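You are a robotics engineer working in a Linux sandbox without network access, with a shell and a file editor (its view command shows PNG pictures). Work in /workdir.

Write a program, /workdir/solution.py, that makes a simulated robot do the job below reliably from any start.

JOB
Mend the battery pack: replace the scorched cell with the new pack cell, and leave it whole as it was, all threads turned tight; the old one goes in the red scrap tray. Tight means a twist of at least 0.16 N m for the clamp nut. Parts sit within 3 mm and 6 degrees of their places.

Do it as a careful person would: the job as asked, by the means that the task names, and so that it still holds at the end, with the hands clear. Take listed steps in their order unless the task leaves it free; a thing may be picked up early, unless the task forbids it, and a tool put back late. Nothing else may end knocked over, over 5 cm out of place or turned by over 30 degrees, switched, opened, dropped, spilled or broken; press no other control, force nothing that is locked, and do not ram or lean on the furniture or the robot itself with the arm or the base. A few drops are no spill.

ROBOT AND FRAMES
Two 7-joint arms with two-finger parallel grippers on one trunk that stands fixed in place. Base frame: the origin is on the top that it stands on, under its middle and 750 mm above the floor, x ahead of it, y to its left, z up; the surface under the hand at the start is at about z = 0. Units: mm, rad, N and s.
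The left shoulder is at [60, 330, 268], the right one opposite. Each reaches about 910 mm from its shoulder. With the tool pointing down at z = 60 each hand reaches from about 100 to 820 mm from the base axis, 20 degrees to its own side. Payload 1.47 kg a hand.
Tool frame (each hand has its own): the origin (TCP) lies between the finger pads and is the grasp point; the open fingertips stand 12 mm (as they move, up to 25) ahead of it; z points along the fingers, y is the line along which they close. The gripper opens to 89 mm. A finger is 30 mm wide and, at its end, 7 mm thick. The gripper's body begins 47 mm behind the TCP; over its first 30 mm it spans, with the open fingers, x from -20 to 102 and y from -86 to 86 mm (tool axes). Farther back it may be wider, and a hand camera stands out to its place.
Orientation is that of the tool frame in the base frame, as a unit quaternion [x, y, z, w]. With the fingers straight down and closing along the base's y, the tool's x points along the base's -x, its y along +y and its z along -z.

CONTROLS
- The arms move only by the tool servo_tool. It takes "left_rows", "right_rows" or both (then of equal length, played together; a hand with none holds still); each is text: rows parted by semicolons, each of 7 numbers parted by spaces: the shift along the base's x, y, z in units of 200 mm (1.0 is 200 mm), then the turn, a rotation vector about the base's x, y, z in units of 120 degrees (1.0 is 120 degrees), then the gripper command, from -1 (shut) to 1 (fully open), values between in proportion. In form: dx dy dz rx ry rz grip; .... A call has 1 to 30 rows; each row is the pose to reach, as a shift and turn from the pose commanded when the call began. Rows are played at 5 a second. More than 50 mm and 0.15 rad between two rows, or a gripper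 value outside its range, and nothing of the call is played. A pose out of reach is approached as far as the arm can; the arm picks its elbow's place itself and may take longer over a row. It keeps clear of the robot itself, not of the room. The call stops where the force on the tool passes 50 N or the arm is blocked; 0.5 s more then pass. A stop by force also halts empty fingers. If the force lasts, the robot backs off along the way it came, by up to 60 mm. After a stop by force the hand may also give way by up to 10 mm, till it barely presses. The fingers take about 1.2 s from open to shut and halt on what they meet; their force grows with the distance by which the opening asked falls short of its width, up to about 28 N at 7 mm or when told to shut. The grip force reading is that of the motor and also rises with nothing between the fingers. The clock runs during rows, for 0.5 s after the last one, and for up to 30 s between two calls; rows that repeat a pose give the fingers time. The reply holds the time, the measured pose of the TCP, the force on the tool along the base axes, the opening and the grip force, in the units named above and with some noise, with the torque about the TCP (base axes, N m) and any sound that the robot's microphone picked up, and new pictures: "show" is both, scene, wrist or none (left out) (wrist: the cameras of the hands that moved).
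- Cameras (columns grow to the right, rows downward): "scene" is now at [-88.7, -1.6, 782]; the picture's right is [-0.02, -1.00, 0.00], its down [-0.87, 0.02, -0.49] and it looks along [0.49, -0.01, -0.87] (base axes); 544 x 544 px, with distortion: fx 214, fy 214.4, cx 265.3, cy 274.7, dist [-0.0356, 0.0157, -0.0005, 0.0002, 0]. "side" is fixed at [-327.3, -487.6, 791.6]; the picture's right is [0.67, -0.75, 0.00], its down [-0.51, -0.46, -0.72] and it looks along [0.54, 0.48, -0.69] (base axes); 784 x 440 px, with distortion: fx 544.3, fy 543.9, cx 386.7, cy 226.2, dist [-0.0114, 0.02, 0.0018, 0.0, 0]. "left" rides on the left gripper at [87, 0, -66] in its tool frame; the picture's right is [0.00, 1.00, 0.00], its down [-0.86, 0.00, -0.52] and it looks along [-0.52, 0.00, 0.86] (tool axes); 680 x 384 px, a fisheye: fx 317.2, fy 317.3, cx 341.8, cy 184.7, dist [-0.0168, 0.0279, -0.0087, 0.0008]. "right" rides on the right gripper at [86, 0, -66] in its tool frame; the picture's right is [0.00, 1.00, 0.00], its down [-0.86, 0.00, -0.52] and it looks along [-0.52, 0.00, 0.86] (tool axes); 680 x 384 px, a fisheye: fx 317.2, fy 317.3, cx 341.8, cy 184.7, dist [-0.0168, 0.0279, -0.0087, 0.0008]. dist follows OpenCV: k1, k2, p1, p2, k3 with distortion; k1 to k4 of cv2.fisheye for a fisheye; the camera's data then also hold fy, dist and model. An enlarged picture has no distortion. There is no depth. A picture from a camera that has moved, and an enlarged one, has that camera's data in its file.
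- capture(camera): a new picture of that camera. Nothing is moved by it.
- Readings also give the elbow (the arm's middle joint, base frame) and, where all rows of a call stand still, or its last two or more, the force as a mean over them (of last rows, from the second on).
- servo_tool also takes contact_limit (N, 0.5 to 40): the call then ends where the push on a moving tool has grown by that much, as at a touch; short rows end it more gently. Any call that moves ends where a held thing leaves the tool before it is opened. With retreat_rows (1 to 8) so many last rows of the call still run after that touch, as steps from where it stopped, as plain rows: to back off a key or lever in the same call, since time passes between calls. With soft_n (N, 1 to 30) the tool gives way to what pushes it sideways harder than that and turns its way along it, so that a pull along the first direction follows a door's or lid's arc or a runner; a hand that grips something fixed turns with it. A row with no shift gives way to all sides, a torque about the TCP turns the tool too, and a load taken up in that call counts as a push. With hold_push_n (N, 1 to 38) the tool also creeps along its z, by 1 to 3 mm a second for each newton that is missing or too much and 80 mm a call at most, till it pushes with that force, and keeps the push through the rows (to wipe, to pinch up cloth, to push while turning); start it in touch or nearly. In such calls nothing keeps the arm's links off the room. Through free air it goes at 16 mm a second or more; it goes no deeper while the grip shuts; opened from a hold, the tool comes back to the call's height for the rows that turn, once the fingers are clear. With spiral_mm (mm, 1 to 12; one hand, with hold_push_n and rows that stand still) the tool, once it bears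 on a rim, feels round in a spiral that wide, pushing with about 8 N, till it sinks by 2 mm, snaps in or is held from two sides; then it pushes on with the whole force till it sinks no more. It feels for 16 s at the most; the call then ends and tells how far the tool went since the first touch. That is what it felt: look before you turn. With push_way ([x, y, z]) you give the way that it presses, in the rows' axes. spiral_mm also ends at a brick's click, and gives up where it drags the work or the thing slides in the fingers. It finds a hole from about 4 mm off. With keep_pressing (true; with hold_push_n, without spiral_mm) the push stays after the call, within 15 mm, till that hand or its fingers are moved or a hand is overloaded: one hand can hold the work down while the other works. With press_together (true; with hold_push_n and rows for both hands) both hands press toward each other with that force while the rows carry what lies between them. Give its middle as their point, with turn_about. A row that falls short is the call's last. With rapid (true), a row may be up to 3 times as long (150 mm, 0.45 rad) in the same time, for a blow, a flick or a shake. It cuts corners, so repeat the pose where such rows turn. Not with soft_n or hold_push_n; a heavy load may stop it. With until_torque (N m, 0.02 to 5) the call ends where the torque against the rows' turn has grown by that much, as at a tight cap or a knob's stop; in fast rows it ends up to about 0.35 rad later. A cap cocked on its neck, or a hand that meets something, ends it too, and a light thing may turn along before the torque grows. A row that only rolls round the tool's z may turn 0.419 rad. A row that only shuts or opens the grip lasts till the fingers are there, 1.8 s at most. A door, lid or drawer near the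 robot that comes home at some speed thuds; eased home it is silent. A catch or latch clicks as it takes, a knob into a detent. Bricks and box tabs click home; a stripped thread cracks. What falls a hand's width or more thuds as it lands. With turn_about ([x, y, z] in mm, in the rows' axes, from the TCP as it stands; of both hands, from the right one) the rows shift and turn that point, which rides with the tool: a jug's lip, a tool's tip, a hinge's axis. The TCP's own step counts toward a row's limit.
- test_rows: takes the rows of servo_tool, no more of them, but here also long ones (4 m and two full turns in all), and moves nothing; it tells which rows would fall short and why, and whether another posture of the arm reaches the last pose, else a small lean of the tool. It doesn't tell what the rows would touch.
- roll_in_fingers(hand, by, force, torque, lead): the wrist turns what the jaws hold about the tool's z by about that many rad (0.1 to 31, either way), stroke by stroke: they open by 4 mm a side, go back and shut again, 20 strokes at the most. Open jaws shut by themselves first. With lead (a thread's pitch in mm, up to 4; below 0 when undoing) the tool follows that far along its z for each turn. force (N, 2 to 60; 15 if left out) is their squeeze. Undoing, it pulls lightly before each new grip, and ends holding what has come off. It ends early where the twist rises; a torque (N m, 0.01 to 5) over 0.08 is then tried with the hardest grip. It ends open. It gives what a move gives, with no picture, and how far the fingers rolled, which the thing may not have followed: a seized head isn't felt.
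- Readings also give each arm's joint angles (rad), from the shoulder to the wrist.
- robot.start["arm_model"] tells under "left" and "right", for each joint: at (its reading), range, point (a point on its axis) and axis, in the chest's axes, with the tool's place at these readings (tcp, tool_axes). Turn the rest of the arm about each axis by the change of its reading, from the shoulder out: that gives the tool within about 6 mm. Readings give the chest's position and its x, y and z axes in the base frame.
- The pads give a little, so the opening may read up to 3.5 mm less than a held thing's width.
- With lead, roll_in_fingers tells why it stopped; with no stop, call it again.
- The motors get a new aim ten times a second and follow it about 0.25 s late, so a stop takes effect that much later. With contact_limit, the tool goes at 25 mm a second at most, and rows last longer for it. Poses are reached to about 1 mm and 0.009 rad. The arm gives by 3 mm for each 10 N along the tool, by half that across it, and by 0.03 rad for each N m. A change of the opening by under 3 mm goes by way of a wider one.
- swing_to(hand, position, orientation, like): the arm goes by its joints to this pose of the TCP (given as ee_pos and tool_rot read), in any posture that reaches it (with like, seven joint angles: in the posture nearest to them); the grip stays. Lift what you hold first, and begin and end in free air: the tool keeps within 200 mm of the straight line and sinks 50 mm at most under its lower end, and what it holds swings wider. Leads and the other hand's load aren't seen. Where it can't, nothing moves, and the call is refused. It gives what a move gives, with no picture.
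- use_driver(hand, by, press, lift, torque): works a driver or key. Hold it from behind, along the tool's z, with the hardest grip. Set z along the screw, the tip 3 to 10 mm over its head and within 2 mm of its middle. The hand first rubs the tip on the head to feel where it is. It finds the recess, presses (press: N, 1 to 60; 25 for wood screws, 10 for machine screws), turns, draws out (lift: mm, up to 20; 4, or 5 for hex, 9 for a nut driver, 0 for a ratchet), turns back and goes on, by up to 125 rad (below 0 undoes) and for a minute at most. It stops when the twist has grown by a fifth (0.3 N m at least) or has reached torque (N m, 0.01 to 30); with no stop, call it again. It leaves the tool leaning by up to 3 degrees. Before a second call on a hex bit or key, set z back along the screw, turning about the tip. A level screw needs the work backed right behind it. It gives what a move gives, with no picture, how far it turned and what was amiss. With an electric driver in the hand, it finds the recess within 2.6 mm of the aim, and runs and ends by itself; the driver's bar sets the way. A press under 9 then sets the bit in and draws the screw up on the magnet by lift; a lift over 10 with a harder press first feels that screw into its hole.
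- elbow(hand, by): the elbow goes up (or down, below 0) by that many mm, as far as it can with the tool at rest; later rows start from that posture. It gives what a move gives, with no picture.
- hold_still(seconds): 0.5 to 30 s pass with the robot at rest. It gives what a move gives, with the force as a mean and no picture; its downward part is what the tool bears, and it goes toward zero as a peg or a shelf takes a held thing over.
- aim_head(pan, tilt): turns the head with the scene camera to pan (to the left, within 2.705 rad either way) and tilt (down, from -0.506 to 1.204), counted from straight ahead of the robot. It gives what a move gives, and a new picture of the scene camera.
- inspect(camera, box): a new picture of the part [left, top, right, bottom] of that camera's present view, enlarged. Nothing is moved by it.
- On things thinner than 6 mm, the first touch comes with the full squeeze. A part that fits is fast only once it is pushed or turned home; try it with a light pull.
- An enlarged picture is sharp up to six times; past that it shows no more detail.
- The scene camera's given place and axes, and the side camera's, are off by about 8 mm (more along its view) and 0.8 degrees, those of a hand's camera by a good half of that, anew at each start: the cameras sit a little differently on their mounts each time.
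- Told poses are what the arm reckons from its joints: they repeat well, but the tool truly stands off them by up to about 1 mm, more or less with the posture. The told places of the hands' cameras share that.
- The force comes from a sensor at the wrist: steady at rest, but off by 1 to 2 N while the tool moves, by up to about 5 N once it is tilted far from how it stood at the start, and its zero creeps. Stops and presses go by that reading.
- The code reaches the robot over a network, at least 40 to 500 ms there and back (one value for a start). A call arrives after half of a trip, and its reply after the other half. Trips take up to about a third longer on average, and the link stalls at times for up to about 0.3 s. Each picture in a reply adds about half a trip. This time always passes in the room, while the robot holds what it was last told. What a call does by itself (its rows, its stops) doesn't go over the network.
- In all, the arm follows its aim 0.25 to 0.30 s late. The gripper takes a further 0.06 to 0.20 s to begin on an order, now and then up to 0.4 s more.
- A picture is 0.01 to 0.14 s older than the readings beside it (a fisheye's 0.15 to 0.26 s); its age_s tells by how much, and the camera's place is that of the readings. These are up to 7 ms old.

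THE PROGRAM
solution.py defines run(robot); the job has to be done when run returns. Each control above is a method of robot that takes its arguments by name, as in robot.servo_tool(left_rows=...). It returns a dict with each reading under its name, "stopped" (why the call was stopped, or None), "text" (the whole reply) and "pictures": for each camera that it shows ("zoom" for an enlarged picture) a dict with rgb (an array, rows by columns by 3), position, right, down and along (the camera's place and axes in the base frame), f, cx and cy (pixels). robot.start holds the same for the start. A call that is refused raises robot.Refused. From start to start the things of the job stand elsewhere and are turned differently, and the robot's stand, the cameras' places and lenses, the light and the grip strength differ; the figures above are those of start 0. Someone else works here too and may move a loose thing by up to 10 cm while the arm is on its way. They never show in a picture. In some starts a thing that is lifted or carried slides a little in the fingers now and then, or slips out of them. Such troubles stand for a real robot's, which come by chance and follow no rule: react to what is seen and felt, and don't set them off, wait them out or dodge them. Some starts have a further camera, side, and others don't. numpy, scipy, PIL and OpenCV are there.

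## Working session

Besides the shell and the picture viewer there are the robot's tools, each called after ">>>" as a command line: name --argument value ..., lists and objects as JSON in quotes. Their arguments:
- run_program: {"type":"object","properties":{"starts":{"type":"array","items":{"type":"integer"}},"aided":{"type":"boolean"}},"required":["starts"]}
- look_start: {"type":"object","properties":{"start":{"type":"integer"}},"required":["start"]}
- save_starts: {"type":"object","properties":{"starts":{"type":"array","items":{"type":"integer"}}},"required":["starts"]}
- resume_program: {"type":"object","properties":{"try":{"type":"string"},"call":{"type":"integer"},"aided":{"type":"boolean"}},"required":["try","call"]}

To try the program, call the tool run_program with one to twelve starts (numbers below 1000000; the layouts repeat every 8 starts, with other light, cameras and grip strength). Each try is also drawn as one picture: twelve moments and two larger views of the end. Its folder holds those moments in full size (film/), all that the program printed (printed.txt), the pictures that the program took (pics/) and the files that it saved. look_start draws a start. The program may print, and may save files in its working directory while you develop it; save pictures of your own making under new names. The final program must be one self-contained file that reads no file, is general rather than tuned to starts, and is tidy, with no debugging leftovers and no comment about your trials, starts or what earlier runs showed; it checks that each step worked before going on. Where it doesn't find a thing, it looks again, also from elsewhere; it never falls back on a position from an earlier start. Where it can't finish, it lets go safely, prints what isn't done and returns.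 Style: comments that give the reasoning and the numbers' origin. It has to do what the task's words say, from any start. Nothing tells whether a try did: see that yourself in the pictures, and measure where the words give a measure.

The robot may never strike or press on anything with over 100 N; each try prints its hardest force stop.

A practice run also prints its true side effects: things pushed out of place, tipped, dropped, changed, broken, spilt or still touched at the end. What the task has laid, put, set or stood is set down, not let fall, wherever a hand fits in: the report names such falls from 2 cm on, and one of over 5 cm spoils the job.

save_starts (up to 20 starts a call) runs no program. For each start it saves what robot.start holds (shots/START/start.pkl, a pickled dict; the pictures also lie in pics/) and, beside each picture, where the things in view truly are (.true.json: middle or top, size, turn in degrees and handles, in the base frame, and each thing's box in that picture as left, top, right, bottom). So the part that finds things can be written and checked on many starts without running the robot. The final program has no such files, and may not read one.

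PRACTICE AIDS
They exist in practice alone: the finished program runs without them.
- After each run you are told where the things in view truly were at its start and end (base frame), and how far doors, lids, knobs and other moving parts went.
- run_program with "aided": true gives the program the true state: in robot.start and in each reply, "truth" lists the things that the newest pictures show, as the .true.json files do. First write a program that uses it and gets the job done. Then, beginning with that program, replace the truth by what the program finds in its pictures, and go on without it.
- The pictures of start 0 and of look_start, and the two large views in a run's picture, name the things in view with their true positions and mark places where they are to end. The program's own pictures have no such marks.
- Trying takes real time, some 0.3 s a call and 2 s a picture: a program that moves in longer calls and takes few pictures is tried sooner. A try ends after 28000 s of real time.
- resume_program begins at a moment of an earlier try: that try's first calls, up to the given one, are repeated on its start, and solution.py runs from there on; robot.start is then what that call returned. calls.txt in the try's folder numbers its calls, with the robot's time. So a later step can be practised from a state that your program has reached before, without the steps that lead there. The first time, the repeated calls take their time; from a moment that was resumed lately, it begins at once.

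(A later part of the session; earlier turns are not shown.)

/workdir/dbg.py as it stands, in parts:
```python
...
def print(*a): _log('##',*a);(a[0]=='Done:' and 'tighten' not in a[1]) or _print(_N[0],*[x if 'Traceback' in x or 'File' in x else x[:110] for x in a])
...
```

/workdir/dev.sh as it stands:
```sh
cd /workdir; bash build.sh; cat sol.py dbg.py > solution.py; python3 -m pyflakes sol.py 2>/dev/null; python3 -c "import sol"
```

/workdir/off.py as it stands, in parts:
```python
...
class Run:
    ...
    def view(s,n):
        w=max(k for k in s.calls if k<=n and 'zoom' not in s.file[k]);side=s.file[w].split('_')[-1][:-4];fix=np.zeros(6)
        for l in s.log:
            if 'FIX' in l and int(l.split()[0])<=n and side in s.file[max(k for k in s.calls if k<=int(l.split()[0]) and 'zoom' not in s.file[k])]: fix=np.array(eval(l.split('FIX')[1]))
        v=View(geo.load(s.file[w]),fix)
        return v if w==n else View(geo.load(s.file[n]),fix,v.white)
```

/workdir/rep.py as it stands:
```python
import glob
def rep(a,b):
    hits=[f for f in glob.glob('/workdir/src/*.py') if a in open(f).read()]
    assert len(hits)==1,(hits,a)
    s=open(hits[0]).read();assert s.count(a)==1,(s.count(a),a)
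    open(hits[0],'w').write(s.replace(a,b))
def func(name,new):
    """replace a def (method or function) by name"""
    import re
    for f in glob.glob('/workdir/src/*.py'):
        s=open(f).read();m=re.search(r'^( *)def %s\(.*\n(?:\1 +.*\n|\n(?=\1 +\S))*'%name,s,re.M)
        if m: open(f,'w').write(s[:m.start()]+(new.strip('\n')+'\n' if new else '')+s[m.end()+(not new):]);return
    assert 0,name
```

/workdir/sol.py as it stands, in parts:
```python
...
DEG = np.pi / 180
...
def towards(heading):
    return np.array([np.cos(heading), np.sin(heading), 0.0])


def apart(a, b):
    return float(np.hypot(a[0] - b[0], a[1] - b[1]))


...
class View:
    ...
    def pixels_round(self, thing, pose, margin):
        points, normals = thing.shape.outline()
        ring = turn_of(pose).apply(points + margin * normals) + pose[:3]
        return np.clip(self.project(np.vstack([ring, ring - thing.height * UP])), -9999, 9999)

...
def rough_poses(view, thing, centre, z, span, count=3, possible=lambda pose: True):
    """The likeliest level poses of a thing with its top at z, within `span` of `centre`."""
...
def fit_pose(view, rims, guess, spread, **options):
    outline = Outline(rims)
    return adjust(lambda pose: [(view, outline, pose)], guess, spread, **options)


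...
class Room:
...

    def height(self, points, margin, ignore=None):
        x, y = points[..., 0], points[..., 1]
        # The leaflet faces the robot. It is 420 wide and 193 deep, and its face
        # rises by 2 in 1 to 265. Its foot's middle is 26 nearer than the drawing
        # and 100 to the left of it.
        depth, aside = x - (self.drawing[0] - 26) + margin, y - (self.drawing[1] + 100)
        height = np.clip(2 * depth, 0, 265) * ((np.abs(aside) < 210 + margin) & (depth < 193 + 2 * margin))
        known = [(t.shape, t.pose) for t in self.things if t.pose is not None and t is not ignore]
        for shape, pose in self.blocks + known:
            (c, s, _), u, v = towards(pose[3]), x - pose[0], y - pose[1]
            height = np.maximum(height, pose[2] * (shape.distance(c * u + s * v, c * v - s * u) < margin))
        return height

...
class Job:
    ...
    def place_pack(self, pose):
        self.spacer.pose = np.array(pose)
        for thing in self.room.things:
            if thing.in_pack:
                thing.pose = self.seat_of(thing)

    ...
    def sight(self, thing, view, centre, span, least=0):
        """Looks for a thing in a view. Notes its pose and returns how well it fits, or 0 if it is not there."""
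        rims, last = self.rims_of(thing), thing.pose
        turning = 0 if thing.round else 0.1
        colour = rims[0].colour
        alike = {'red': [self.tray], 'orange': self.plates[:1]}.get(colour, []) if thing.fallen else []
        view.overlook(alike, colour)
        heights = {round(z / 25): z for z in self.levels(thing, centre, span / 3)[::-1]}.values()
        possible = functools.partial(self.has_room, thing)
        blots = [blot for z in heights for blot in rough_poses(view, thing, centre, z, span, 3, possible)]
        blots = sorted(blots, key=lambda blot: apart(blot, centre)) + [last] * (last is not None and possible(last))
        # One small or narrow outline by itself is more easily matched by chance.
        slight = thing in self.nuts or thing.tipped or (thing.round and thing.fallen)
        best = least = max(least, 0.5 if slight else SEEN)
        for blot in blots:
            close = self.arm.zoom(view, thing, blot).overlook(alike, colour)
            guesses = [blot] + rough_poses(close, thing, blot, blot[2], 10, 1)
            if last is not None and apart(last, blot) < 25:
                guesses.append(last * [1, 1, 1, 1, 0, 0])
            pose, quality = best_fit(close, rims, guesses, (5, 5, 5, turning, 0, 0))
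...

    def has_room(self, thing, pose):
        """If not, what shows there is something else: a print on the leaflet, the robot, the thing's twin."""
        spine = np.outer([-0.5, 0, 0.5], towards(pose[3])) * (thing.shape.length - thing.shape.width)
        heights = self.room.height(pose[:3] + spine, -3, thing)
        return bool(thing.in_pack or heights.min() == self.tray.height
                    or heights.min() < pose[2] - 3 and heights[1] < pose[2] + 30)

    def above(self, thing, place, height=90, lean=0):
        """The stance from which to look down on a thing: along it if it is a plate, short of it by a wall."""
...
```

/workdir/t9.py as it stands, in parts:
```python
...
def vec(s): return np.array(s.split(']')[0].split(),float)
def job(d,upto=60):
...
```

>>> run_program --starts '[94,95,96,97,98,99,100,101,102,103,104,105]'

```text
start 94: the program ran to its end; ended at 655 s after 278 calls; force stops 0; side effects: none; picture: runs/070_start94/film.png
truly, at the start (base frame, mm): battery pack base middle [131.0, 42.0, 59.0], turned -96.0 degrees; pack cell middle [135.0, 80.0, 42.0], turned -96.0 degrees; pack cell middle [132.0, 55.0, 42.0], turned -96.0 degrees; pack cell middle [224.0, 338.0, 37.0], turned -88.0 degrees; pack cell middle [127.0, 3.0, 42.0], turned -96.0 degrees; cell spacer middle [131.0, 42.0, 60.0], turned -96.0 degrees; copper bus bar middle [131.0, 42.0, 78.0], turned -96.0 degrees; pressure pad middle [131.0, 42.0, 85.0], turned -96.0 degrees; protection board middle [131.0, 42.0, 94.0], turned -96.0 degrees; pack lid middle [131.0, 42.0, 102.0], turned -96.0 degrees; clamp nut middle [137.0, 105.0, 114.0], turned -96.0 degrees; clamp nut middle [124.0, -22.0, 114.0], turned -96.0 degrees; scorched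 cell middle [129.0, 29.0, 42.0], turned -96.0 degrees; red scrap tray top [200.0, -299.0, 4.0], turned -116.0 degrees; leaflet middle [318.0, 15.0, 133.0], turned -90.0 degrees; dust blower middle [328.0, 335.0, 56.0], turned -85.0 degrees
truly, at the end (base frame, mm): battery pack base middle [130.0, 40.0, 59.0], turned -95.0 degrees; pack cell middle [134.0, 79.0, 43.0], turned -95.0 degrees; pack cell middle [131.0, 53.0, 43.0], turned -95.0 degrees; pack cell middle [224.0, 338.0, 37.0], turned -88.0 degrees; pack cell middle [126.0, 2.0, 43.0], turned -95.0 degrees; cell spacer middle [130.0, 40.0, 60.0], turned -95.0 degrees; copper bus bar middle [301.0, -294.0, 3.0], turned 90.0 degrees; pressure pad middle [360.0, -331.0, 4.0], turned -90.0 degrees; protection board middle [434.0, -547.0, 6.0], turned 90.0 degrees; pack lid middle [505.0, -533.0, 5.0], turned 90.0 degrees; clamp nut middle [287.0, -414.0, 8.0], turned 76.0 degrees; clamp nut middle [263.0, -462.0, 8.0], turned 78.0 degrees; scorched cell middle [199.0, -301.0, 37.0], turned -167.0 degrees; red scrap tray top [200.0, -299.0, 4.0], turned -116.0 degrees; green t-shirt middle [318.0, 535.0, 37.0], its own corners (two of the hem, then the upper outer ends) [[291.0, 504.0, 6.0], [302.0, 562.0, 5.0], [287.0, 624.0, 5.0], [356.0, 489.0, 5.0]], the middle of its top edge [331.0, 594.0, 41.0], 20% lying open; dust blower middle [328.0, 335.0, 56.0], turned -85.0 degrees
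275 Giving up: the red tray is nowhere to be seen
275 Not done: putting the scorched cell in the red tray; fitting the new cell; fitting the bus bar; fitting the pressure pad

start 95: the program ran to its end; ended at 581 s after 275 calls; force stops 0; side effects: none; picture: runs/070_start95/film.png
truly, at the start (base frame, mm): battery pack base middle [125.0, 14.0, 59.0], turned -82.0 degrees; pack cell middle [120.0, 52.0, 42.0], turned -82.0 degrees; pack cell middle [123.0, 27.0, 42.0], turned -82.0 degrees; pack cell middle [170.0, 324.0, 37.0], turned -109.0 degrees; pack cell middle [130.0, -25.0, 42.0], turned -82.0 degrees; cell spacer middle [125.0, 14.0, 60.0], turned -82.0 degrees; copper bus bar middle [125.0, 14.0, 78.0], turned -82.0 degrees; pressure pad middle [125.0, 14.0, 85.0], turned -82.0 degrees; protection board middle [125.0, 14.0, 94.0], turned -82.0 degrees; pack lid middle [125.0, 14.0, 102.0], turned -82.0 degrees; clamp nut middle [117.0, 77.0, 114.0], turned -82.0 degrees; clamp nut middle [133.0, -50.0, 114.0], turned -82.0 degrees; scorched cell middle [127.0, 1.0, 42.0], turned -82.0 degrees; red scrap tray top [223.0, -371.0, 4.0], turned -105.0 degrees; dust blower middle [328.0, 335.0, 56.0], turned -85.0 degrees; leaflet middle [318.0, 15.0, 133.0], turned -90.0 degrees
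truly, at the end (base frame, mm): battery pack base middle [125.0, 13.0, 59.0], turned -83.0 degrees; pack cell middle [120.0, 52.0, 43.0], turned -82.0 degrees; pack cell middle [123.0, 26.0, 43.0], turned -82.0 degrees; pack cell middle [170.0, 324.0, 37.0], turned -109.0 degrees; pack cell middle [130.0, -25.0, 43.0], turned -82.0 degrees; cell spacer middle [125.0, 13.0, 60.0], turned -83.0 degrees; copper bus bar middle [313.0, -294.0, 3.0], turned 90.0 degrees; pressure pad middle [372.0, -330.0, 4.0], turned -90.0 degrees; protection board middle [433.0, -546.0, 6.0], turned 90.0 degrees; pack lid middle [505.0, -535.0, 5.0], turned 90.0 degrees; clamp nut middle [240.0, -499.0, 8.0], turned 91.0 degrees; clamp nut middle [291.0, -438.0, 8.0], turned 6.0 degrees; scorched cell middle [222.0, -371.0, 37.0], turned 167.0 degrees; red scrap tray top [223.0, -371.0, 4.0], turned -105.0 degrees; green t-shirt middle [318.0, 535.0, 37.0], its own corners (two of the hem, then the upper outer ends) [[291.0, 504.0, 6.0], [302.0, 562.0, 5.0], [287.0, 623.0, 5.0], [356.0, 489.0, 5.0]], the middle of its top edge [331.0, 594.0, 41.0], 20% lying open; dust blower middle [328.0, 335.0, 56.0], turned -85.0 degrees
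272 Giving up: the red tray is nowhere to be seen
272 Not done: putting the scorched cell in the red tray; fitting the new cell; fitting the bus bar; fitting the pressure pad

start 96: the program ran to its end; ended at 564 s after 278 calls; force stops 0; side effects: none; picture: runs/070_start96/film.png
truly, at the start (base frame, mm): battery pack base middle [125.0, 43.0, 59.0], turned -83.0 degrees; pack cell middle [121.0, 81.0, 42.0], turned -83.0 degrees; pack cell middle [124.0, 56.0, 42.0], turned -83.0 degrees; pack cell middle [221.0, 313.0, 37.0], turned -66.0 degrees; pack cell middle [130.0, 4.0, 42.0], turned -83.0 degrees; cell spacer middle [125.0, 43.0, 60.0], turned -83.0 degrees; copper bus bar middle [125.0, 43.0, 78.0], turned -83.0 degrees; pressure pad middle [125.0, 43.0, 85.0], turned -83.0 degrees; protection board middle [125.0, 43.0, 94.0], turned -83.0 degrees; pack lid middle [125.0, 43.0, 102.0], turned -83.0 degrees; clamp nut middle [118.0, 106.0, 114.0], turned -83.0 degrees; clamp nut middle [133.0, -21.0, 114.0], turned -83.0 degrees; scorched cell middle [127.0, 30.0, 42.0], turned -83.0 degrees; red scrap tray top [200.0, -357.0, 4.0], turned -75.0 degrees; leaflet middle [319.0, 2.0, 133.0], turned -90.0 degrees; dust blower middle [328.0, 335.0, 56.0], turned -85.0 degrees
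truly, at the end (base frame, mm): battery pack base middle [124.0, 42.0, 59.0], turned -84.0 degrees; pack cell middle [120.0, 81.0, 43.0], turned -84.0 degrees; pack cell middle [123.0, 55.0, 43.0], turned -84.0 degrees; pack cell middle [221.0, 313.0, 37.0], turned -66.0 degrees; pack cell middle [128.0, 3.0, 43.0], turned -84.0 degrees; cell spacer middle [124.0, 42.0, 60.0], turned -84.0 degrees; copper bus bar middle [300.0, -365.0, 3.0], turned -90.0 degrees; pressure pad middle [360.0, -330.0, 4.0], turned 90.0 degrees; protection board middle [433.0, -547.0, 6.0], turned 90.0 degrees; pack lid middle [505.0, -546.0, 5.0], turned 90.0 degrees; clamp nut middle [240.0, -498.0, 8.0], turned 89.0 degrees; clamp nut middle [301.0, -472.0, 8.0], turned 91.0 degrees; scorched cell middle [200.0, -357.0, 37.0], turned 169.0 degrees; red scrap tray top [200.0, -357.0, 4.0], turned -75.0 degrees; green t-shirt middle [318.0, 535.0, 37.0], its own corners (two of the hem, then the upper outer ends) [[291.0, 504.0, 6.0], [302.0, 562.0, 5.0], [287.0, 624.0, 5.0], [356.0, 489.0, 5.0]], the middle of its top edge [331.0, 594.0, 41.0], 20% lying open; dust blower middle [328.0, 335.0, 56.0], turned -85.0 degrees
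275 Giving up: the red tray is nowhere to be seen
275 Not done: putting the scorched cell in the red tray; fitting the new cell; fitting the bus bar; fitting the pressure pad

start 97: the program ran to its end; ended at 592 s after 279 calls; force stops 0; side effects: none; picture: runs/070_start97/film.png
truly, at the start (base frame, mm): battery pack base middle [131.0, 45.0, 59.0], turned -83.0 degrees; pack cell middle [126.0, 83.0, 42.0], turned -83.0 degrees; pack cell middle [129.0, 58.0, 42.0], turned -83.0 degrees; pack cell middle [170.0, 326.0, 37.0], turned -86.0 degrees; pack cell middle [136.0, 6.0, 42.0], turned -83.0 degrees; cell spacer middle [131.0, 45.0, 60.0], turned -83.0 degrees; copper bus bar middle [131.0, 45.0, 78.0], turned -83.0 degrees; pressure pad middle [131.0, 45.0, 85.0], turned -83.0 degrees; protection board middle [131.0, 45.0, 94.0], turned -83.0 degrees; pack lid middle [131.0, 45.0, 102.0], turned -83.0 degrees; clamp nut middle [123.0, 108.0, 114.0], turned -83.0 degrees; clamp nut middle [139.0, -19.0, 114.0], turned -83.0 degrees; scorched cell middle [132.0, 32.0, 42.0], turned -83.0 degrees; red scrap tray top [189.0, -347.0, 4.0], turned -124.0 degrees; dust blower middle [328.0, 335.0, 56.0], turned -85.0 degrees; leaflet middle [318.0, 15.0, 133.0], turned -90.0 degrees
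truly, at the end (base frame, mm): battery pack base middle [131.0, 44.0, 59.0], turned -83.0 degrees; pack cell middle [126.0, 83.0, 43.0], turned -82.0 degrees; pack cell middle [129.0, 57.0, 43.0], turned -82.0 degrees; pack cell middle [170.0, 326.0, 37.0], turned -86.0 degrees; pack cell middle [136.0, 6.0, 43.0], turned -82.0 degrees; cell spacer middle [131.0, 44.0, 60.0], turned -83.0 degrees; copper bus bar middle [301.0, -294.0, 3.0], turned 90.0 degrees; pressure pad middle [360.0, -330.0, 4.0], turned -90.0 degrees; protection board middle [433.0, -546.0, 6.0], turned 90.0 degrees; pack lid middle [505.0, -535.0, 5.0], turned 90.0 degrees; clamp nut middle [288.0, -414.0, 8.0], turned 88.0 degrees; clamp nut middle [264.0, -463.0, 8.0], turned 92.0 degrees; scorched cell middle [189.0, -347.0, 37.0], turned 173.0 degrees; red scrap tray top [189.0, -347.0, 4.0], turned -124.0 degrees; green t-shirt middle [318.0, 535.0, 37.0], its own corners (two of the hem, then the upper outer ends) [[291.0, 504.0, 6.0], [302.0, 562.0, 5.0], [287.0, 624.0, 5.0], [356.0, 489.0, 5.0]], the middle of its top edge [331.0, 594.0, 41.0], 20% lying open; dust blower middle [328.0, 335.0, 56.0], turned -85.0 degrees
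276 Giving up: the red tray is nowhere to be seen
276 Not done: putting the scorched cell in the red tray; fitting the new cell; fitting the bus bar; fitting the pressure pad

start 98: the program ran to its end; ended at 571 s after 293 calls; force stops 0; side effects: none; picture: runs/070_start98/film.png
truly, at the start (base frame, mm): battery pack base middle [139.0, 31.0, 59.0], turned -95.0 degrees; pack cell middle [142.0, 70.0, 42.0], turned -95.0 degrees; pack cell middle [140.0, 44.0, 42.0], turned -95.0 degrees; pack cell middle [200.0, 304.0, 37.0], turned -57.0 degrees; pack cell middle [135.0, -8.0, 42.0], turned -95.0 degrees; cell spacer middle [139.0, 31.0, 60.0], turned -95.0 degrees; copper bus bar middle [139.0, 31.0, 78.0], turned -95.0 degrees; pressure pad middle [139.0, 31.0, 85.0], turned -95.0 degrees; protection board middle [139.0, 31.0, 94.0], turned -95.0 degrees; pack lid middle [139.0, 31.0, 102.0], turned -95.0 degrees; clamp nut middle [145.0, 95.0, 114.0], turned -95.0 degrees; clamp nut middle [133.0, -33.0, 114.0], turned -95.0 degrees; scorched cell middle [137.0, 18.0, 42.0], turned -95.0 degrees; red scrap tray top [210.0, -330.0, 4.0], turned -106.0 degrees; leaflet middle [318.0, 15.0, 133.0], turned -90.0 degrees; folded t-shirt middle [540.0, 98.0, 31.0], turned 1.0 degrees
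truly, at the end (base frame, mm): battery pack base middle [139.0, 29.0, 59.0], turned -96.0 degrees; pack cell middle [143.0, 68.0, 43.0], turned -95.0 degrees; pack cell middle [141.0, 42.0, 43.0], turned -95.0 degrees; pack cell middle [200.0, 304.0, 37.0], turned -57.0 degrees; pack cell middle [136.0, -9.0, 43.0], turned -95.0 degrees; cell spacer middle [140.0, 29.0, 60.0], turned -96.0 degrees; copper bus bar middle [300.0, -365.0, 3.0], turned -90.0 degrees; pressure pad middle [359.0, -330.0, 4.0], turned -90.0 degrees; protection board middle [432.0, -547.0, 6.0], turned 90.0 degrees; pack lid middle [505.0, -535.0, 5.0], turned 90.0 degrees; clamp nut middle [228.0, -510.0, 8.0], turned 75.0 degrees; clamp nut middle [289.0, -473.0, 8.0], turned 77.0 degrees; scorched cell middle [211.0, -330.0, 37.0], turned 179.0 degrees; red scrap tray top [210.0, -330.0, 4.0], turned -106.0 degrees; green t-shirt middle [318.0, 535.0, 37.0], its own corners (two of the hem, then the upper outer ends) [[291.0, 504.0, 6.0], [302.0, 562.0, 5.0], [287.0, 623.0, 5.0], [356.0, 489.0, 5.0]], the middle of its top edge [331.0, 594.0, 41.0], 20% lying open; dust blower middle [328.0, 335.0, 56.0], turned -85.0 degrees
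136 Trying again: the lid slipped out of the fingers
290 Giving up: the red tray is nowhere to be seen
290 Not done: putting the scorched cell in the red tray; fitting the new cell; fitting the bus bar; fitting the pressure pad

start 99: the program ran to its end; ended at 580 s after 302 calls; force stops 0; side effects: none; picture: runs/070_start99/film.png
truly, at the start (base frame, mm): battery pack base middle [108.0, -10.0, 59.0], turned -89.0 degrees; pack cell middle [107.0, 29.0, 42.0], turned -89.0 degrees; pack cell middle [108.0, 3.0, 42.0], turned -89.0 degrees; pack cell middle [201.0, 337.0, 37.0], turned -112.0 degrees; pack cell middle [109.0, -49.0, 42.0], turned -89.0 degrees; cell spacer middle [108.0, -10.0, 60.0], turned -89.0 degrees; copper bus bar middle [108.0, -10.0, 78.0], turned -89.0 degrees; pressure pad middle [108.0, -10.0, 85.0], turned -89.0 degrees; protection board middle [108.0, -10.0, 94.0], turned -89.0 degrees; pack lid middle [108.0, -10.0, 102.0], turned -89.0 degrees; clamp nut middle [106.0, 54.0, 114.0], turned -89.0 degrees; clamp nut middle [110.0, -74.0, 114.0], turned -89.0 degrees; scorched cell middle [108.0, -23.0, 42.0], turned -89.0 degrees; red scrap tray top [204.0, -347.0, 4.0], turned -64.0 degrees; folded t-shirt middle [540.0, 98.0, 31.0], turned 1.0 degrees; folded t-shirt middle [547.0, 109.0, 10.0], turned -1.0 degrees
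truly, at the end (base frame, mm): battery pack base middle [109.0, -10.0, 59.0], turned -89.0 degrees; pack cell middle [108.0, 29.0, 43.0], turned -89.0 degrees; pack cell middle [108.0, 3.0, 43.0], turned -89.0 degrees; pack cell middle [201.0, 337.0, 37.0], turned -112.0 degrees; pack cell middle [109.0, -49.0, 43.0], turned -89.0 degrees; cell spacer middle [108.0, -10.0, 60.0], turned -89.0 degrees; copper bus bar middle [264.0, -462.0, 3.0], turned -180.0 degrees; pressure pad middle [313.0, -329.0, 4.0], turned 90.0 degrees; protection board middle [372.0, -331.0, 6.0], turned 90.0 degrees; pack lid middle [432.0, -546.0, 5.0], turned 90.0 degrees; clamp nut middle [385.0, -438.0, 8.0], turned 82.0 degrees; clamp nut middle [505.0, -475.0, 8.0], turned -104.0 degrees; scorched cell middle [205.0, -349.0, 37.0], turned 180.0 degrees; red scrap tray top [204.0, -347.0, 4.0], turned -64.0 degrees; green t-shirt middle [318.0, 535.0, 37.0], its own corners (two of the hem, then the upper outer ends) [[291.0, 504.0, 6.0], [302.0, 562.0, 5.0], [287.0, 624.0, 5.0], [356.0, 489.0, 5.0]], the middle of its top edge [331.0, 594.0, 41.0], 20% lying open; dust blower middle [328.0, 335.0, 56.0], turned -85.0 degrees
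160 Trying again: the protection board slipped out of the fingers
299 Giving up: the red tray is nowhere to be seen
299 Not done: putting the scorched cell in the red tray; fitting the new cell; fitting the bus bar; fitting the pressure pad

start 100: the program ran to its end; ended at 550 s after 273 calls; force stops 0; side effects: none; picture: runs/070_start100/film.png
truly, at the start (base frame, mm): battery pack base middle [136.0, 47.0, 59.0], turned -99.0 degrees; pack cell middle [142.0, 86.0, 42.0], turned -99.0 degrees; pack cell middle [138.0, 60.0, 42.0], turned -99.0 degrees; pack cell middle [219.0, 300.0, 37.0], turned -82.0 degrees; pack cell middle [130.0, 9.0, 42.0], turned -99.0 degrees; cell spacer middle [136.0, 47.0, 60.0], turned -99.0 degrees; copper bus bar middle [136.0, 47.0, 78.0], turned -99.0 degrees; pressure pad middle [136.0, 47.0, 85.0], turned -99.0 degrees; protection board middle [136.0, 47.0, 94.0], turned -99.0 degrees; pack lid middle [136.0, 47.0, 102.0], turned -99.0 degrees; clamp nut middle [146.0, 110.0, 114.0], turned -99.0 degrees; clamp nut middle [126.0, -16.0, 114.0], turned -99.0 degrees; scorched cell middle [134.0, 34.0, 42.0], turned -99.0 degrees; red scrap tray top [183.0, -311.0, 4.0], turned -97.0 degrees; leaflet middle [318.0, 15.0, 133.0], turned -90.0 degrees; dust blower middle [328.0, 335.0, 56.0], turned -85.0 degrees
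truly, at the end (base frame, mm): battery pack base middle [136.0, 46.0, 59.0], turned -98.0 degrees; pack cell middle [142.0, 85.0, 43.0], turned -98.0 degrees; pack cell middle [138.0, 59.0, 43.0], turned -98.0 degrees; pack cell middle [219.0, 300.0, 37.0], turned -82.0 degrees; pack cell middle [130.0, 8.0, 43.0], turned -98.0 degrees; cell spacer middle [136.0, 46.0, 60.0], turned -98.0 degrees; copper bus bar middle [300.0, -294.0, 3.0], turned 90.0 degrees; pressure pad middle [360.0, -331.0, 4.0], turned -90.0 degrees; protection board middle [432.0, -547.0, 6.0], turned 90.0 degrees; pack lid middle [505.0, -533.0, 5.0], turned 90.0 degrees; clamp nut middle [288.0, -413.0, 8.0], turned 73.0 degrees; clamp nut middle [264.0, -461.0, 8.0], turned 78.0 degrees; scorched cell middle [183.0, -310.0, 37.0], turned -171.0 degrees; red scrap tray top [183.0, -311.0, 4.0], turned -97.0 degrees; green t-shirt middle [318.0, 535.0, 37.0], its own corners (two of the hem, then the upper outer ends) [[291.0, 504.0, 6.0], [302.0, 562.0, 5.0], [287.0, 624.0, 5.0], [356.0, 489.0, 5.0]], the middle of its top edge [331.0, 594.0, 41.0], 20% lying open; dust blower middle [328.0, 335.0, 56.0], turned -85.0 degrees
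270 Giving up: the red tray is nowhere to be seen
270 Not done: putting the scorched cell in the red tray; fitting the new cell; fitting the bus bar; fitting the pressure pad

start 101: the program ran to its end; ended at 594 s after 272 calls; force stops 0; side effects: none; picture: runs/070_start101/film.png
truly, at the start (base frame, mm): battery pack base middle [143.0, 35.0, 59.0], turned -93.0 degrees; pack cell middle [145.0, 74.0, 42.0], turned -93.0 degrees; pack cell middle [144.0, 48.0, 42.0], turned -93.0 degrees; pack cell middle [225.0, 306.0, 37.0], turned -77.0 degrees; pack cell middle [141.0, -4.0, 42.0], turned -93.0 degrees; cell spacer middle [143.0, 35.0, 60.0], turned -93.0 degrees; copper bus bar middle [143.0, 35.0, 78.0], turned -93.0 degrees; pressure pad middle [143.0, 35.0, 85.0], turned -93.0 degrees; protection board middle [143.0, 35.0, 94.0], turned -93.0 degrees; pack lid middle [143.0, 35.0, 102.0], turned -93.0 degrees; clamp nut middle [146.0, 99.0, 114.0], turned -93.0 degrees; clamp nut middle [140.0, -29.0, 114.0], turned -93.0 degrees; scorched cell middle [143.0, 22.0, 42.0], turned -93.0 degrees; red scrap tray top [225.0, -331.0, 4.0], turned -59.0 degrees; dust blower middle [328.0, 335.0, 56.0], turned -85.0 degrees; leaflet middle [547.0, 445.0, 133.0], turned -90.0 degrees
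truly, at the end (base frame, mm): battery pack base middle [143.0, 34.0, 59.0], turned -93.0 degrees; pack cell middle [145.0, 73.0, 43.0], turned -92.0 degrees; pack cell middle [144.0, 47.0, 43.0], turned -92.0 degrees; pack cell middle [225.0, 306.0, 37.0], turned -77.0 degrees; pack cell middle [141.0, -4.0, 43.0], turned -93.0 degrees; cell spacer middle [143.0, 34.0, 60.0], turned -93.0 degrees; copper bus bar middle [276.0, -450.0, 3.0], turned -180.0 degrees; pressure pad middle [335.0, -331.0, 4.0], turned -90.0 degrees; protection board middle [432.0, -545.0, 6.0], turned 90.0 degrees; pack lid middle [504.0, -532.0, 5.0], turned 90.0 degrees; clamp nut middle [383.0, -437.0, 8.0], turned 77.0 degrees; clamp nut middle [216.0, -510.0, 8.0], turned 77.0 degrees; scorched cell middle [224.0, -330.0, 37.0], turned 180.0 degrees; red scrap tray top [225.0, -331.0, 4.0], turned -59.0 degrees; green t-shirt middle [318.0, 535.0, 37.0], its own corners (two of the hem, then the upper outer ends) [[291.0, 504.0, 6.0], [302.0, 562.0, 5.0], [287.0, 624.0, 5.0], [356.0, 489.0, 5.0]], the middle of its top edge [331.0, 594.0, 41.0], 20% lying open; dust blower middle [328.0, 335.0, 56.0], turned -85.0 degrees
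269 Giving up: the red tray is nowhere to be seen
269 Not done: putting the scorched cell in the red tray; fitting the new cell; fitting the bus bar; fitting the pressure pad

start 102: the program ran to its end; ended at 558 s after 272 calls; force stops 0; side effects: none; picture: runs/070_start102/film.png
truly, at the start (base frame, mm): battery pack base middle [131.0, 42.0, 59.0], turned -96.0 degrees; pack cell middle [135.0, 80.0, 42.0], turned -96.0 degrees; pack cell middle [132.0, 54.0, 42.0], turned -96.0 degrees; pack cell middle [225.0, 338.0, 37.0], turned -88.0 degrees; pack cell middle [127.0, 3.0, 42.0], turned -96.0 degrees; cell spacer middle [131.0, 42.0, 60.0], turned -96.0 degrees; copper bus bar middle [131.0, 42.0, 78.0], turned -96.0 degrees; pressure pad middle [131.0, 42.0, 85.0], turned -96.0 degrees; protection board middle [131.0, 42.0, 94.0], turned -96.0 degrees; pack lid middle [131.0, 42.0, 102.0], turned -96.0 degrees; clamp nut middle [137.0, 105.0, 114.0], turned -96.0 degrees; clamp nut middle [124.0, -22.0, 114.0], turned -96.0 degrees; scorched cell middle [129.0, 29.0, 42.0], turned -96.0 degrees; red scrap tray top [200.0, -300.0, 4.0], turned -116.0 degrees; dust blower middle [328.0, 335.0, 56.0], turned -85.0 degrees; leaflet middle [547.0, 445.0, 133.0], turned -90.0 degrees
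truly, at the end (base frame, mm): battery pack base middle [130.0, 40.0, 59.0], turned -96.0 degrees; pack cell middle [134.0, 79.0, 43.0], turned -96.0 degrees; pack cell middle [131.0, 53.0, 43.0], turned -95.0 degrees; pack cell middle [225.0, 338.0, 37.0], turned -88.0 degrees; pack cell middle [126.0, 2.0, 43.0], turned -96.0 degrees; cell spacer middle [130.0, 40.0, 60.0], turned -96.0 degrees; copper bus bar middle [300.0, -295.0, 3.0], turned 90.0 degrees; pressure pad middle [360.0, -330.0, 4.0], turned -90.0 degrees; protection board middle [431.0, -546.0, 6.0], turned 90.0 degrees; pack lid middle [504.0, -535.0, 5.0], turned 90.0 degrees; clamp nut middle [288.0, -414.0, 8.0], turned 76.0 degrees; clamp nut middle [264.0, -461.0, 8.0], turned 77.0 degrees; scorched cell middle [198.0, -299.0, 37.0], turned -163.0 degrees; red scrap tray top [200.0, -300.0, 4.0], turned -116.0 degrees; green t-shirt middle [318.0, 535.0, 37.0], its own corners (two of the hem, then the upper outer ends) [[291.0, 504.0, 6.0], [302.0, 562.0, 5.0], [287.0, 623.0, 5.0], [356.0, 489.0, 5.0]], the middle of its top edge [331.0, 594.0, 41.0], 20% lying open; dust blower middle [328.0, 335.0, 56.0], turned -85.0 degrees
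269 Giving up: the red tray is nowhere to be seen
269 Not done: putting the scorched cell in the red tray; fitting the new cell; fitting the bus bar; fitting the pressure pad

start 103: the program ran to its end; ended at 560 s after 277 calls; force stops 0; side effects: none; picture: runs/070_start103/film.png
truly, at the start (base frame, mm): battery pack base middle [125.0, 14.0, 59.0], turned -82.0 degrees; pack cell middle [120.0, 53.0, 42.0], turned -82.0 degrees; pack cell middle [123.0, 27.0, 42.0], turned -82.0 degrees; pack cell middle [170.0, 324.0, 37.0], turned -109.0 degrees; pack cell middle [130.0, -25.0, 42.0], turned -82.0 degrees; cell spacer middle [125.0, 14.0, 60.0], turned -82.0 degrees; copper bus bar middle [125.0, 14.0, 78.0], turned -82.0 degrees; pressure pad middle [125.0, 14.0, 85.0], turned -82.0 degrees; protection board middle [125.0, 14.0, 94.0], turned -82.0 degrees; pack lid middle [125.0, 14.0, 102.0], turned -82.0 degrees; clamp nut middle [117.0, 77.0, 114.0], turned -82.0 degrees; clamp nut middle [133.0, -50.0, 114.0], turned -82.0 degrees; scorched cell middle [127.0, 1.0, 42.0], turned -82.0 degrees; red scrap tray top [223.0, -371.0, 4.0], turned -105.0 degrees; dust blower middle [328.0, 335.0, 56.0], turned -85.0 degrees; leaflet middle [318.0, 15.0, 133.0], turned -90.0 degrees
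truly, at the end (base frame, mm): battery pack base middle [124.0, 17.0, 59.0], turned -82.0 degrees; pack cell middle [119.0, 56.0, 43.0], turned -82.0 degrees; pack cell middle [122.0, 30.0, 43.0], turned -82.0 degrees; pack cell middle [170.0, 324.0, 37.0], turned -109.0 degrees; pack cell middle [129.0, -21.0, 43.0], turned -82.0 degrees; cell spacer middle [124.0, 17.0, 60.0], turned -82.0 degrees; copper bus bar middle [313.0, -365.0, 3.0], turned -90.0 degrees; pressure pad middle [373.0, -330.0, 4.0], turned -90.0 degrees; protection board middle [432.0, -546.0, 6.0], turned 90.0 degrees; pack lid middle [504.0, -534.0, 5.0], turned 90.0 degrees; clamp nut middle [238.0, -498.0, 8.0], turned 91.0 degrees; clamp nut middle [299.0, -473.0, 8.0], turned 89.0 degrees; scorched cell middle [223.0, -372.0, 37.0], turned 167.0 degrees; red scrap tray top [223.0, -371.0, 4.0], turned -105.0 degrees; green t-shirt middle [318.0, 535.0, 37.0], its own corners (two of the hem, then the upper outer ends) [[291.0, 504.0, 6.0], [302.0, 562.0, 5.0], [287.0, 624.0, 5.0], [356.0, 489.0, 5.0]], the middle of its top edge [331.0, 594.0, 41.0], 20% lying open; dust blower middle [328.0, 335.0, 56.0], turned -85.0 degrees
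274 Giving up: the red tray is nowhere to be seen
274 Not done: putting the scorched cell in the red tray; fitting the new cell; fitting the bus bar; fitting the pressure pad

start 104: the program ran to its end; ended at 539 s after 276 calls; force stops 0; side effects: none; picture: runs/070_start104/film.png
truly, at the start (base frame, mm): battery pack base middle [125.0, 43.0, 59.0], turned -83.0 degrees; pack cell middle [121.0, 81.0, 42.0], turned -83.0 degrees; pack cell middle [124.0, 56.0, 42.0], turned -83.0 degrees; pack cell middle [221.0, 313.0, 37.0], turned -66.0 degrees; pack cell middle [130.0, 4.0, 42.0], turned -83.0 degrees; cell spacer middle [125.0, 43.0, 60.0], turned -83.0 degrees; copper bus bar middle [125.0, 43.0, 78.0], turned -83.0 degrees; pressure pad middle [125.0, 43.0, 85.0], turned -83.0 degrees; protection board middle [125.0, 43.0, 94.0], turned -83.0 degrees; pack lid middle [125.0, 43.0, 102.0], turned -83.0 degrees; clamp nut middle [118.0, 106.0, 114.0], turned -83.0 degrees; clamp nut middle [133.0, -21.0, 114.0], turned -83.0 degrees; scorched cell middle [127.0, 30.0, 42.0], turned -83.0 degrees; red scrap tray top [200.0, -357.0, 4.0], turned -75.0 degrees; leaflet middle [319.0, 2.0, 133.0], turned -90.0 degrees; dust blower middle [328.0, 335.0, 56.0], turned -85.0 degrees
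truly, at the end (base frame, mm): battery pack base middle [126.0, 42.0, 59.0], turned -83.0 degrees; pack cell middle [121.0, 81.0, 43.0], turned -83.0 degrees; pack cell middle [124.0, 55.0, 43.0], turned -83.0 degrees; pack cell middle [221.0, 313.0, 37.0], turned -66.0 degrees; pack cell middle [130.0, 3.0, 43.0], turned -83.0 degrees; cell spacer middle [126.0, 41.0, 60.0], turned -83.0 degrees; copper bus bar middle [300.0, -366.0, 3.0], turned -90.0 degrees; pressure pad middle [360.0, -330.0, 4.0], turned 90.0 degrees; protection board middle [433.0, -547.0, 6.0], turned 90.0 degrees; pack lid middle [505.0, -534.0, 5.0], turned 90.0 degrees; clamp nut middle [239.0, -497.0, 8.0], turned 90.0 degrees; clamp nut middle [300.0, -472.0, 8.0], turned 95.0 degrees; scorched cell middle [199.0, -357.0, 37.0], turned 169.0 degrees; red scrap tray top [200.0, -357.0, 4.0], turned -75.0 degrees; green t-shirt middle [318.0, 535.0, 37.0], its own corners (two of the hem, then the upper outer ends) [[291.0, 504.0, 6.0], [302.0, 562.0, 5.0], [287.0, 623.0, 5.0], [356.0, 489.0, 5.0]], the middle of its top edge [331.0, 594.0, 41.0], 20% lying open; dust blower middle [328.0, 335.0, 56.0], turned -85.0 degrees
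273 Giving up: the red tray is nowhere to be seen
273 Not done: putting the scorched cell in the red tray; fitting the new cell; fitting the bus bar; fitting the pressure pad

start 105: the program ran to its end; ended at 532 s after 278 calls; force stops 0; side effects: none; picture: runs/070_start105/film.png
truly, at the start (base frame, mm): battery pack base middle [131.0, 45.0, 59.0], turned -83.0 degrees; pack cell middle [126.0, 83.0, 42.0], turned -83.0 degrees; pack cell middle [129.0, 58.0, 42.0], turned -83.0 degrees; pack cell middle [170.0, 326.0, 37.0], turned -86.0 degrees; pack cell middle [136.0, 6.0, 42.0], turned -83.0 degrees; cell spacer middle [131.0, 45.0, 60.0], turned -83.0 degrees; copper bus bar middle [131.0, 45.0, 78.0], turned -83.0 degrees; pressure pad middle [131.0, 45.0, 85.0], turned -83.0 degrees; protection board middle [131.0, 45.0, 94.0], turned -83.0 degrees; pack lid middle [131.0, 45.0, 102.0], turned -83.0 degrees; clamp nut middle [123.0, 108.0, 114.0], turned -83.0 degrees; clamp nut middle [139.0, -19.0, 114.0], turned -83.0 degrees; scorched cell middle [132.0, 32.0, 42.0], turned -83.0 degrees; red scrap tray top [189.0, -347.0, 4.0], turned -124.0 degrees; leaflet middle [318.0, 15.0, 133.0], turned -90.0 degrees; dust blower middle [328.0, 335.0, 56.0], turned -85.0 degrees
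truly, at the end (base frame, mm): battery pack base middle [130.0, 45.0, 59.0], turned -84.0 degrees; pack cell middle [126.0, 84.0, 43.0], turned -84.0 degrees; pack cell middle [128.0, 58.0, 43.0], turned -83.0 degrees; pack cell middle [170.0, 326.0, 37.0], turned -86.0 degrees; pack cell middle [134.0, 7.0, 43.0], turned -84.0 degrees; cell spacer middle [130.0, 45.0, 60.0], turned -84.0 degrees; copper bus bar middle [299.0, -294.0, 3.0], turned 90.0 degrees; pressure pad middle [360.0, -330.0, 4.0], turned -90.0 degrees; protection board middle [432.0, -547.0, 6.0], turned 90.0 degrees; pack lid middle [503.0, -547.0, 5.0], turned 90.0 degrees; clamp nut middle [287.0, -413.0, 8.0], turned 88.0 degrees; clamp nut middle [263.0, -461.0, 8.0], turned 94.0 degrees; scorched cell middle [188.0, -347.0, 37.0], turned 173.0 degrees; red scrap tray top [189.0, -347.0, 4.0], turned -124.0 degrees; green t-shirt middle [318.0, 535.0, 37.0], its own corners (two of the hem, then the upper outer ends) [[291.0, 504.0, 6.0], [302.0, 562.0, 5.0], [287.0, 623.0, 5.0], [356.0, 489.0, 5.0]], the middle of its top edge [331.0, 594.0, 41.0], 20% lying open; dust blower middle [328.0, 335.0, 56.0], turned -85.0 degrees
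275 Giving up: the red tray is nowhere to be seen
275 Not done: putting the scorched cell in the red tray; fitting the new cell; fitting the bus bar; fitting the pressure pad
```

```bash
cd /workdir && cat > p5.py <<'E'
from rep import *
func('has_room','''
    def has_room(self, thing, pose):
        """If not, what shows there is something else: a print on the leaflet, the robot, the thing's twin."""
        spine = np.outer([-0.5, 0, 0.5], towards(pose[3])) * (thing.shape.length - thing.shape.width)
        sharing = self.old_cell if thing is self.tray else self.tray
        heights = self.room.height(pose[:3] + spine, -3, thing, sharing)
        return thing.in_pack or (heights.min() < pose[2] - 3 and heights[1] < pose[2] + 30)
''')
rep("def height(self, points, margin, ignore=None):","def height(self, points, margin, *ignore):")
rep("if t.pose is not None and t is not ignore]","if t.pose is not None and t not in ignore]")
rep('''        blots = sorted(blots, key=lambda blot: apart(blot, centre)) + [last] * (last is not None and possible(last))
''','''        blots.sort(key=lambda blot: apart(blot, centre))
        if last is not None and possible(last):
            blots.append(last)
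''')
E
python3 p5.py; bash dev.sh; cat off.py; grep -n "SIGHT" runs/067_start86/log.txt | sed -n 1,12p; ls runs | tail -50 | tr '\n' ' '
```

```text
import glob,sys,time,json,numpy as np,cv2
from PIL import Image
import geo
from sol import *
np.set_printoptions(precision=2,suppress=True,linewidth=200)
def pics(s,tag): return [geo.load(f) for f in sorted(glob.glob(f'runs/016_start{s}/v???_{tag}.png'))]
def true(c,name,near=None):
    ts=[t for t in c['truth'] if t['name']==name];near=c['tcp'] if near is None else near
    t=min(ts,key=lambda t:np.linalg.norm(np.array(t['centre'])-near));return np.array([*t['centre'][:2],t['foot_top_z'][1]-2*(name=='protection board'),t['yaw']*DEG,0,0])
def diff(p,t): return np.r_[p[:3]-t[:3],wrap(p[3]-t[3],np.pi)/DEG,p[4:]/DEG]
def draw(v,rims,pose,size=400):
    o=Outline(rims);l,e,n=o.match(v,pose,1.5);u=v.project(turn_of(pose).apply(l)+pose[:3]);a=v.project(turn_of(pose).apply(np.vstack([o.points,l]))+pose[:3])
    c=(a.min(0)+a.max(0))/2;k=size/(np.ptp(a,axis=0).max()+24)
    M=np.array([[k,0,size/2-k*c[0]],[0,k,size/2-k*c[1]]]);im=cv2.warpAffine((np.clip(v.rgb/1.3,0,1)**0.7*255).astype(np.uint8),M,(size,size),flags=cv2.INTER_CUBIC)
    for p in u: cv2.circle(im,tuple(np.round(M@[*p,1]).astype(int)),1,(255,0,255),-1)
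    for p in e: cv2.circle(im,tuple(np.round(M@[*p,1]).astype(int)),1,(0,255,0),-1)
    return im
def sheet(ims,cols=4):
    ims=ims+[np.zeros_like(ims[0])]*(-len(ims)%cols)
    Image.fromarray(np.vstack([np.hstack(ims[i:i+cols]) for i in range(0,len(ims),cols)])).save('m.png')
import re
class Run:
    def __init__(s,d):
        s.d=d;s.log=open(d+'/log.txt').read().split('\n');files=[f for f in sorted(glob.glob(d+'/pics/*.png'),key=lambda f:int(f.split('/')[-1].split('_')[0])) if '/000_' not in f]
        s.calls=[int(l.split()[0]) for l in s.log if l.endswith(('capture','inspect','aim_head'))];s.file=dict(zip(s.calls,files))
    def view(s,n):
        w=max(k for k in s.calls if k<=n and 'zoom' not in s.file[k]);side=s.file[w].split('_')[-1][:-4];fix=np.zeros(6)
        for l in s.log:
            if 'FIX' in l and int(l.split()[0])<=n and side in s.file[max(k for k in s.calls if k<=int(l.split()[0]) and 'zoom' not in s.file[k])]: fix=np.array(eval(l.split('FIX')[1]))
        v=View(geo.load(s.file[w]),fix)
        return v if w==n else View(geo.load(s.file[n]),fix,v.white)
34:25 t35 SIGHT red tray 0  0
36:26 t35 SIGHT new cell [223.7 338.7 69. 0. 0. ] 0.67 0.67 0.67 
68:48 t62 SIGHT red tray [ 199.5 -300.7 26. 64.2 0. ] 0.78 0.79 0.66 
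78:52 t71 SIGHT lid [130.8 41.3 107. 84.2 0. ] 0.71 0.73 0.72 0.71 
117:86 t180 SIGHT left nut [ 287.3 -414.3 15. 0. 0. ] 0.88 0.88 0.88 0.92 
124:89 t184 SIGHT lid [129.7 41. 107. 84.7 0. ] 0.84 0.84 0.84 0.85 
163:123 t299 SIGHT right nut [ 264. -459.4 15. 90.2 -0. ] 0.88 0.83 0.92 0.88 
170:126 t304 SIGHT lid [130.2 39.9 107. 84.5 0. ] 0.97 0.97 0.97 0.97 
194:145 t334 SIGHT lid [ 503.6 -534.5 10. 269.7 -0. ] 0.99 0.99 0.99 0.99 
201:148 t341 SIGHT protection board [129.9 40. 97. 84.4 0. ] 0.97 0.97 0.98 0.97 
226:168 t372 SIGHT protection board [ 432.9 -545.8 8. 269.9 -0. ] 1.00 1.00 1.00 0.98 
234:172 t380 SIGHT pressure pad [130.1 40.1 89. 84.8 0. ] 0.91 0.92 0.91 0.91 
053_start85 054_start84 055_start84 056_start84 057_start84 058_start84 059_start84 060_start84 061_start70 061_start71 061_start72 061_start73 061_start74 061_start75 061_start76 061_start77 062_start73 063_start74 064_start75 065_start74 066_start75 067_start86 067_start87 067_start88 067_start89 067_start90 067_start91 067_start92 067_start93 068_start86 069_start70 069_start71 069_start72 069_start73 069_start74 069_start75 069_start76 069_start77 070_start100 070_start101 070_start102 070_start103 070_start104 070_start105 070_start94 070_start95 070_start96 070_start97 070_start98 070_start99 
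```

```bash
cd /workdir && cat > t39.py <<'E'
from t9 import *
for d in sys.argv[1:]:
    r,j=job('runs/'+d,0);bad=0;n=0;new=0
    for l in r.log:
        if ' SIGHT ' not in l: continue
        k=int(l.split()[0]);rest=l.split('SIGHT ')[1];t=[t for t in j.room.things if rest.startswith(t.name+' ')][0]
        p=vec(l.split('[')[1]) if '[' in l else None
        if p is None and t is not j.tray: continue
        if p is None and t.pose is None: continue
        w=max(c for c in r.calls if c<=k and 'zoom' not in r.file[c]);v=r.view(w);zv=[r.view(m) for m in r.calls if w<m<=k]
        def zoom(view,thing,pose):
            for z in zv[::-1]:
                q=z.pixels_round(thing,pose,3)
                if q.min()>0 and q.max()<z.rgb.shape[0]: return z
            return view
        j.arm.zoom=zoom
        if p is not None:
            pose=np.array([*p[:3],p[3]*DEG,p[4]*DEG,0]);t.in_pack=p[2]==t.seat
            if t.in_pack: j.place_pack(pose);continue
        else: pose=t.pose
        t.pose=pose.copy()
        q=j.sight(t,v,pose,110);n+=1
        if not q or apart(t.pose,pose)>3: bad+=1;print('   ',l[:90],q)
        t.pose=pose
    print(d,n,bad)
E
python3 t39.py 067_start86 067_start89 070_start94 & python3 t39.py 067_start90 067_start93 > o2.txt; wait; cat o2.txt; python3 t38.py | tail -1
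```

```text
067_start86 29 0
067_start89 30 0
    242 t586 SIGHT red tray 0 0.05 0.05 0.06 0 0
    245 t590 SIGHT red tray 0 0.07 0.05 0.05 0 0
    256 t607 SIGHT red tray 0 0.06 0.06 0.06 0.05 0.06 0 0
    267 t629 SIGHT red tray 0  0 0
    269 t633 SIGHT red tray 0  0 0
    271 t637 SIGHT red tray 0  0 0
    273 t642 SIGHT red tray 0  0 0
    275 t646 SIGHT red tray 0  0 0
070_start94 21 8
067_start90 28 0
067_start93 25 0
26 28
```

```bash
cd /workdir && grep -n "red tray" runs/070_start94/log.txt | head; cat > t40.py <<'E'
from t9 import *
for d,k in (('070_start94',242),('067_start86',239)):
    r,j=job('runs/'+d,k-1);c=j.old_cell;c.in_pack=False;c.pose=np.array([*j.tray.pose[:2],69,0,0,0.])
    k=[int(l.split()[0]) for l in r.log if 'SIGHT red tray' in l and int(l.split()[0])>234][0]
    w=max(c for c in r.calls if c<=k and 'zoom' not in r.file[c]);v=r.view(w)
    print(k,w,j.tray.pose,j.has_room(j.tray,j.tray.pose),rough_poses(v,j.tray,j.tray.pose,26,110))
    j.arm.zoom=lambda *a:r.view(k)
    print(j.sight(j.tray,v,j.tray.pose,110),fit_pose(v,j.tray.rims,j.tray.pose,(5,5,5,.1,0,0)))
E
python3 t40.py
```

```text
34:25 t47 SIGHT red tray 0  0
68:48 t84 SIGHT red tray [ 199.9 -299.6 26. 64.2 0. ] 0.69 0.70 0.71 
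72:49 t89 ## Done: finding the new cell and the red tray
316:231 t566 SIGHT red tray [ 199. -300. 26. 64.1 0. ] 0.73 0.74 0.74 0.61 
325:239 t583 SIGHT red tray 0  0
329:242 t586 SIGHT red tray 0 0.05 0.05 0.06 0
335:245 t590 SIGHT red tray 0 0.07 0.05 0.05 0
341:248 t595 SIGHT red tray 0 0.04 0.03 0.05 0
348:252 t601 SIGHT red tray 0 0.05 0.07 0.08 0.05 0.06 0.40 0.42 0
355:256 t607 SIGHT red tray 0 0.06 0.06 0.06 0.05 0.06 0
239 239 [ 199.   -300.     26.      1.12    0.      0.  ] True [array([ 197.  , -300.  ,   26.  ,    1.12,    0.  ,    0.  ])]
0.5546875 (array([ 198.19, -298.25,   23.11,    1.11,    0.  ,    0.  ]), np.float64(0.5234375))
239 237 [ 199.4  -299.8    26.      1.12    0.      0.  ] True [array([ 197.4 , -301.8 ,   26.  ,    1.12,    0.  ,    0.  ])]
0.546875 (array([ 198.72, -298.44,   20.94,    1.12,    0.  ,    0.  ]), np.float64(0.671875))
```

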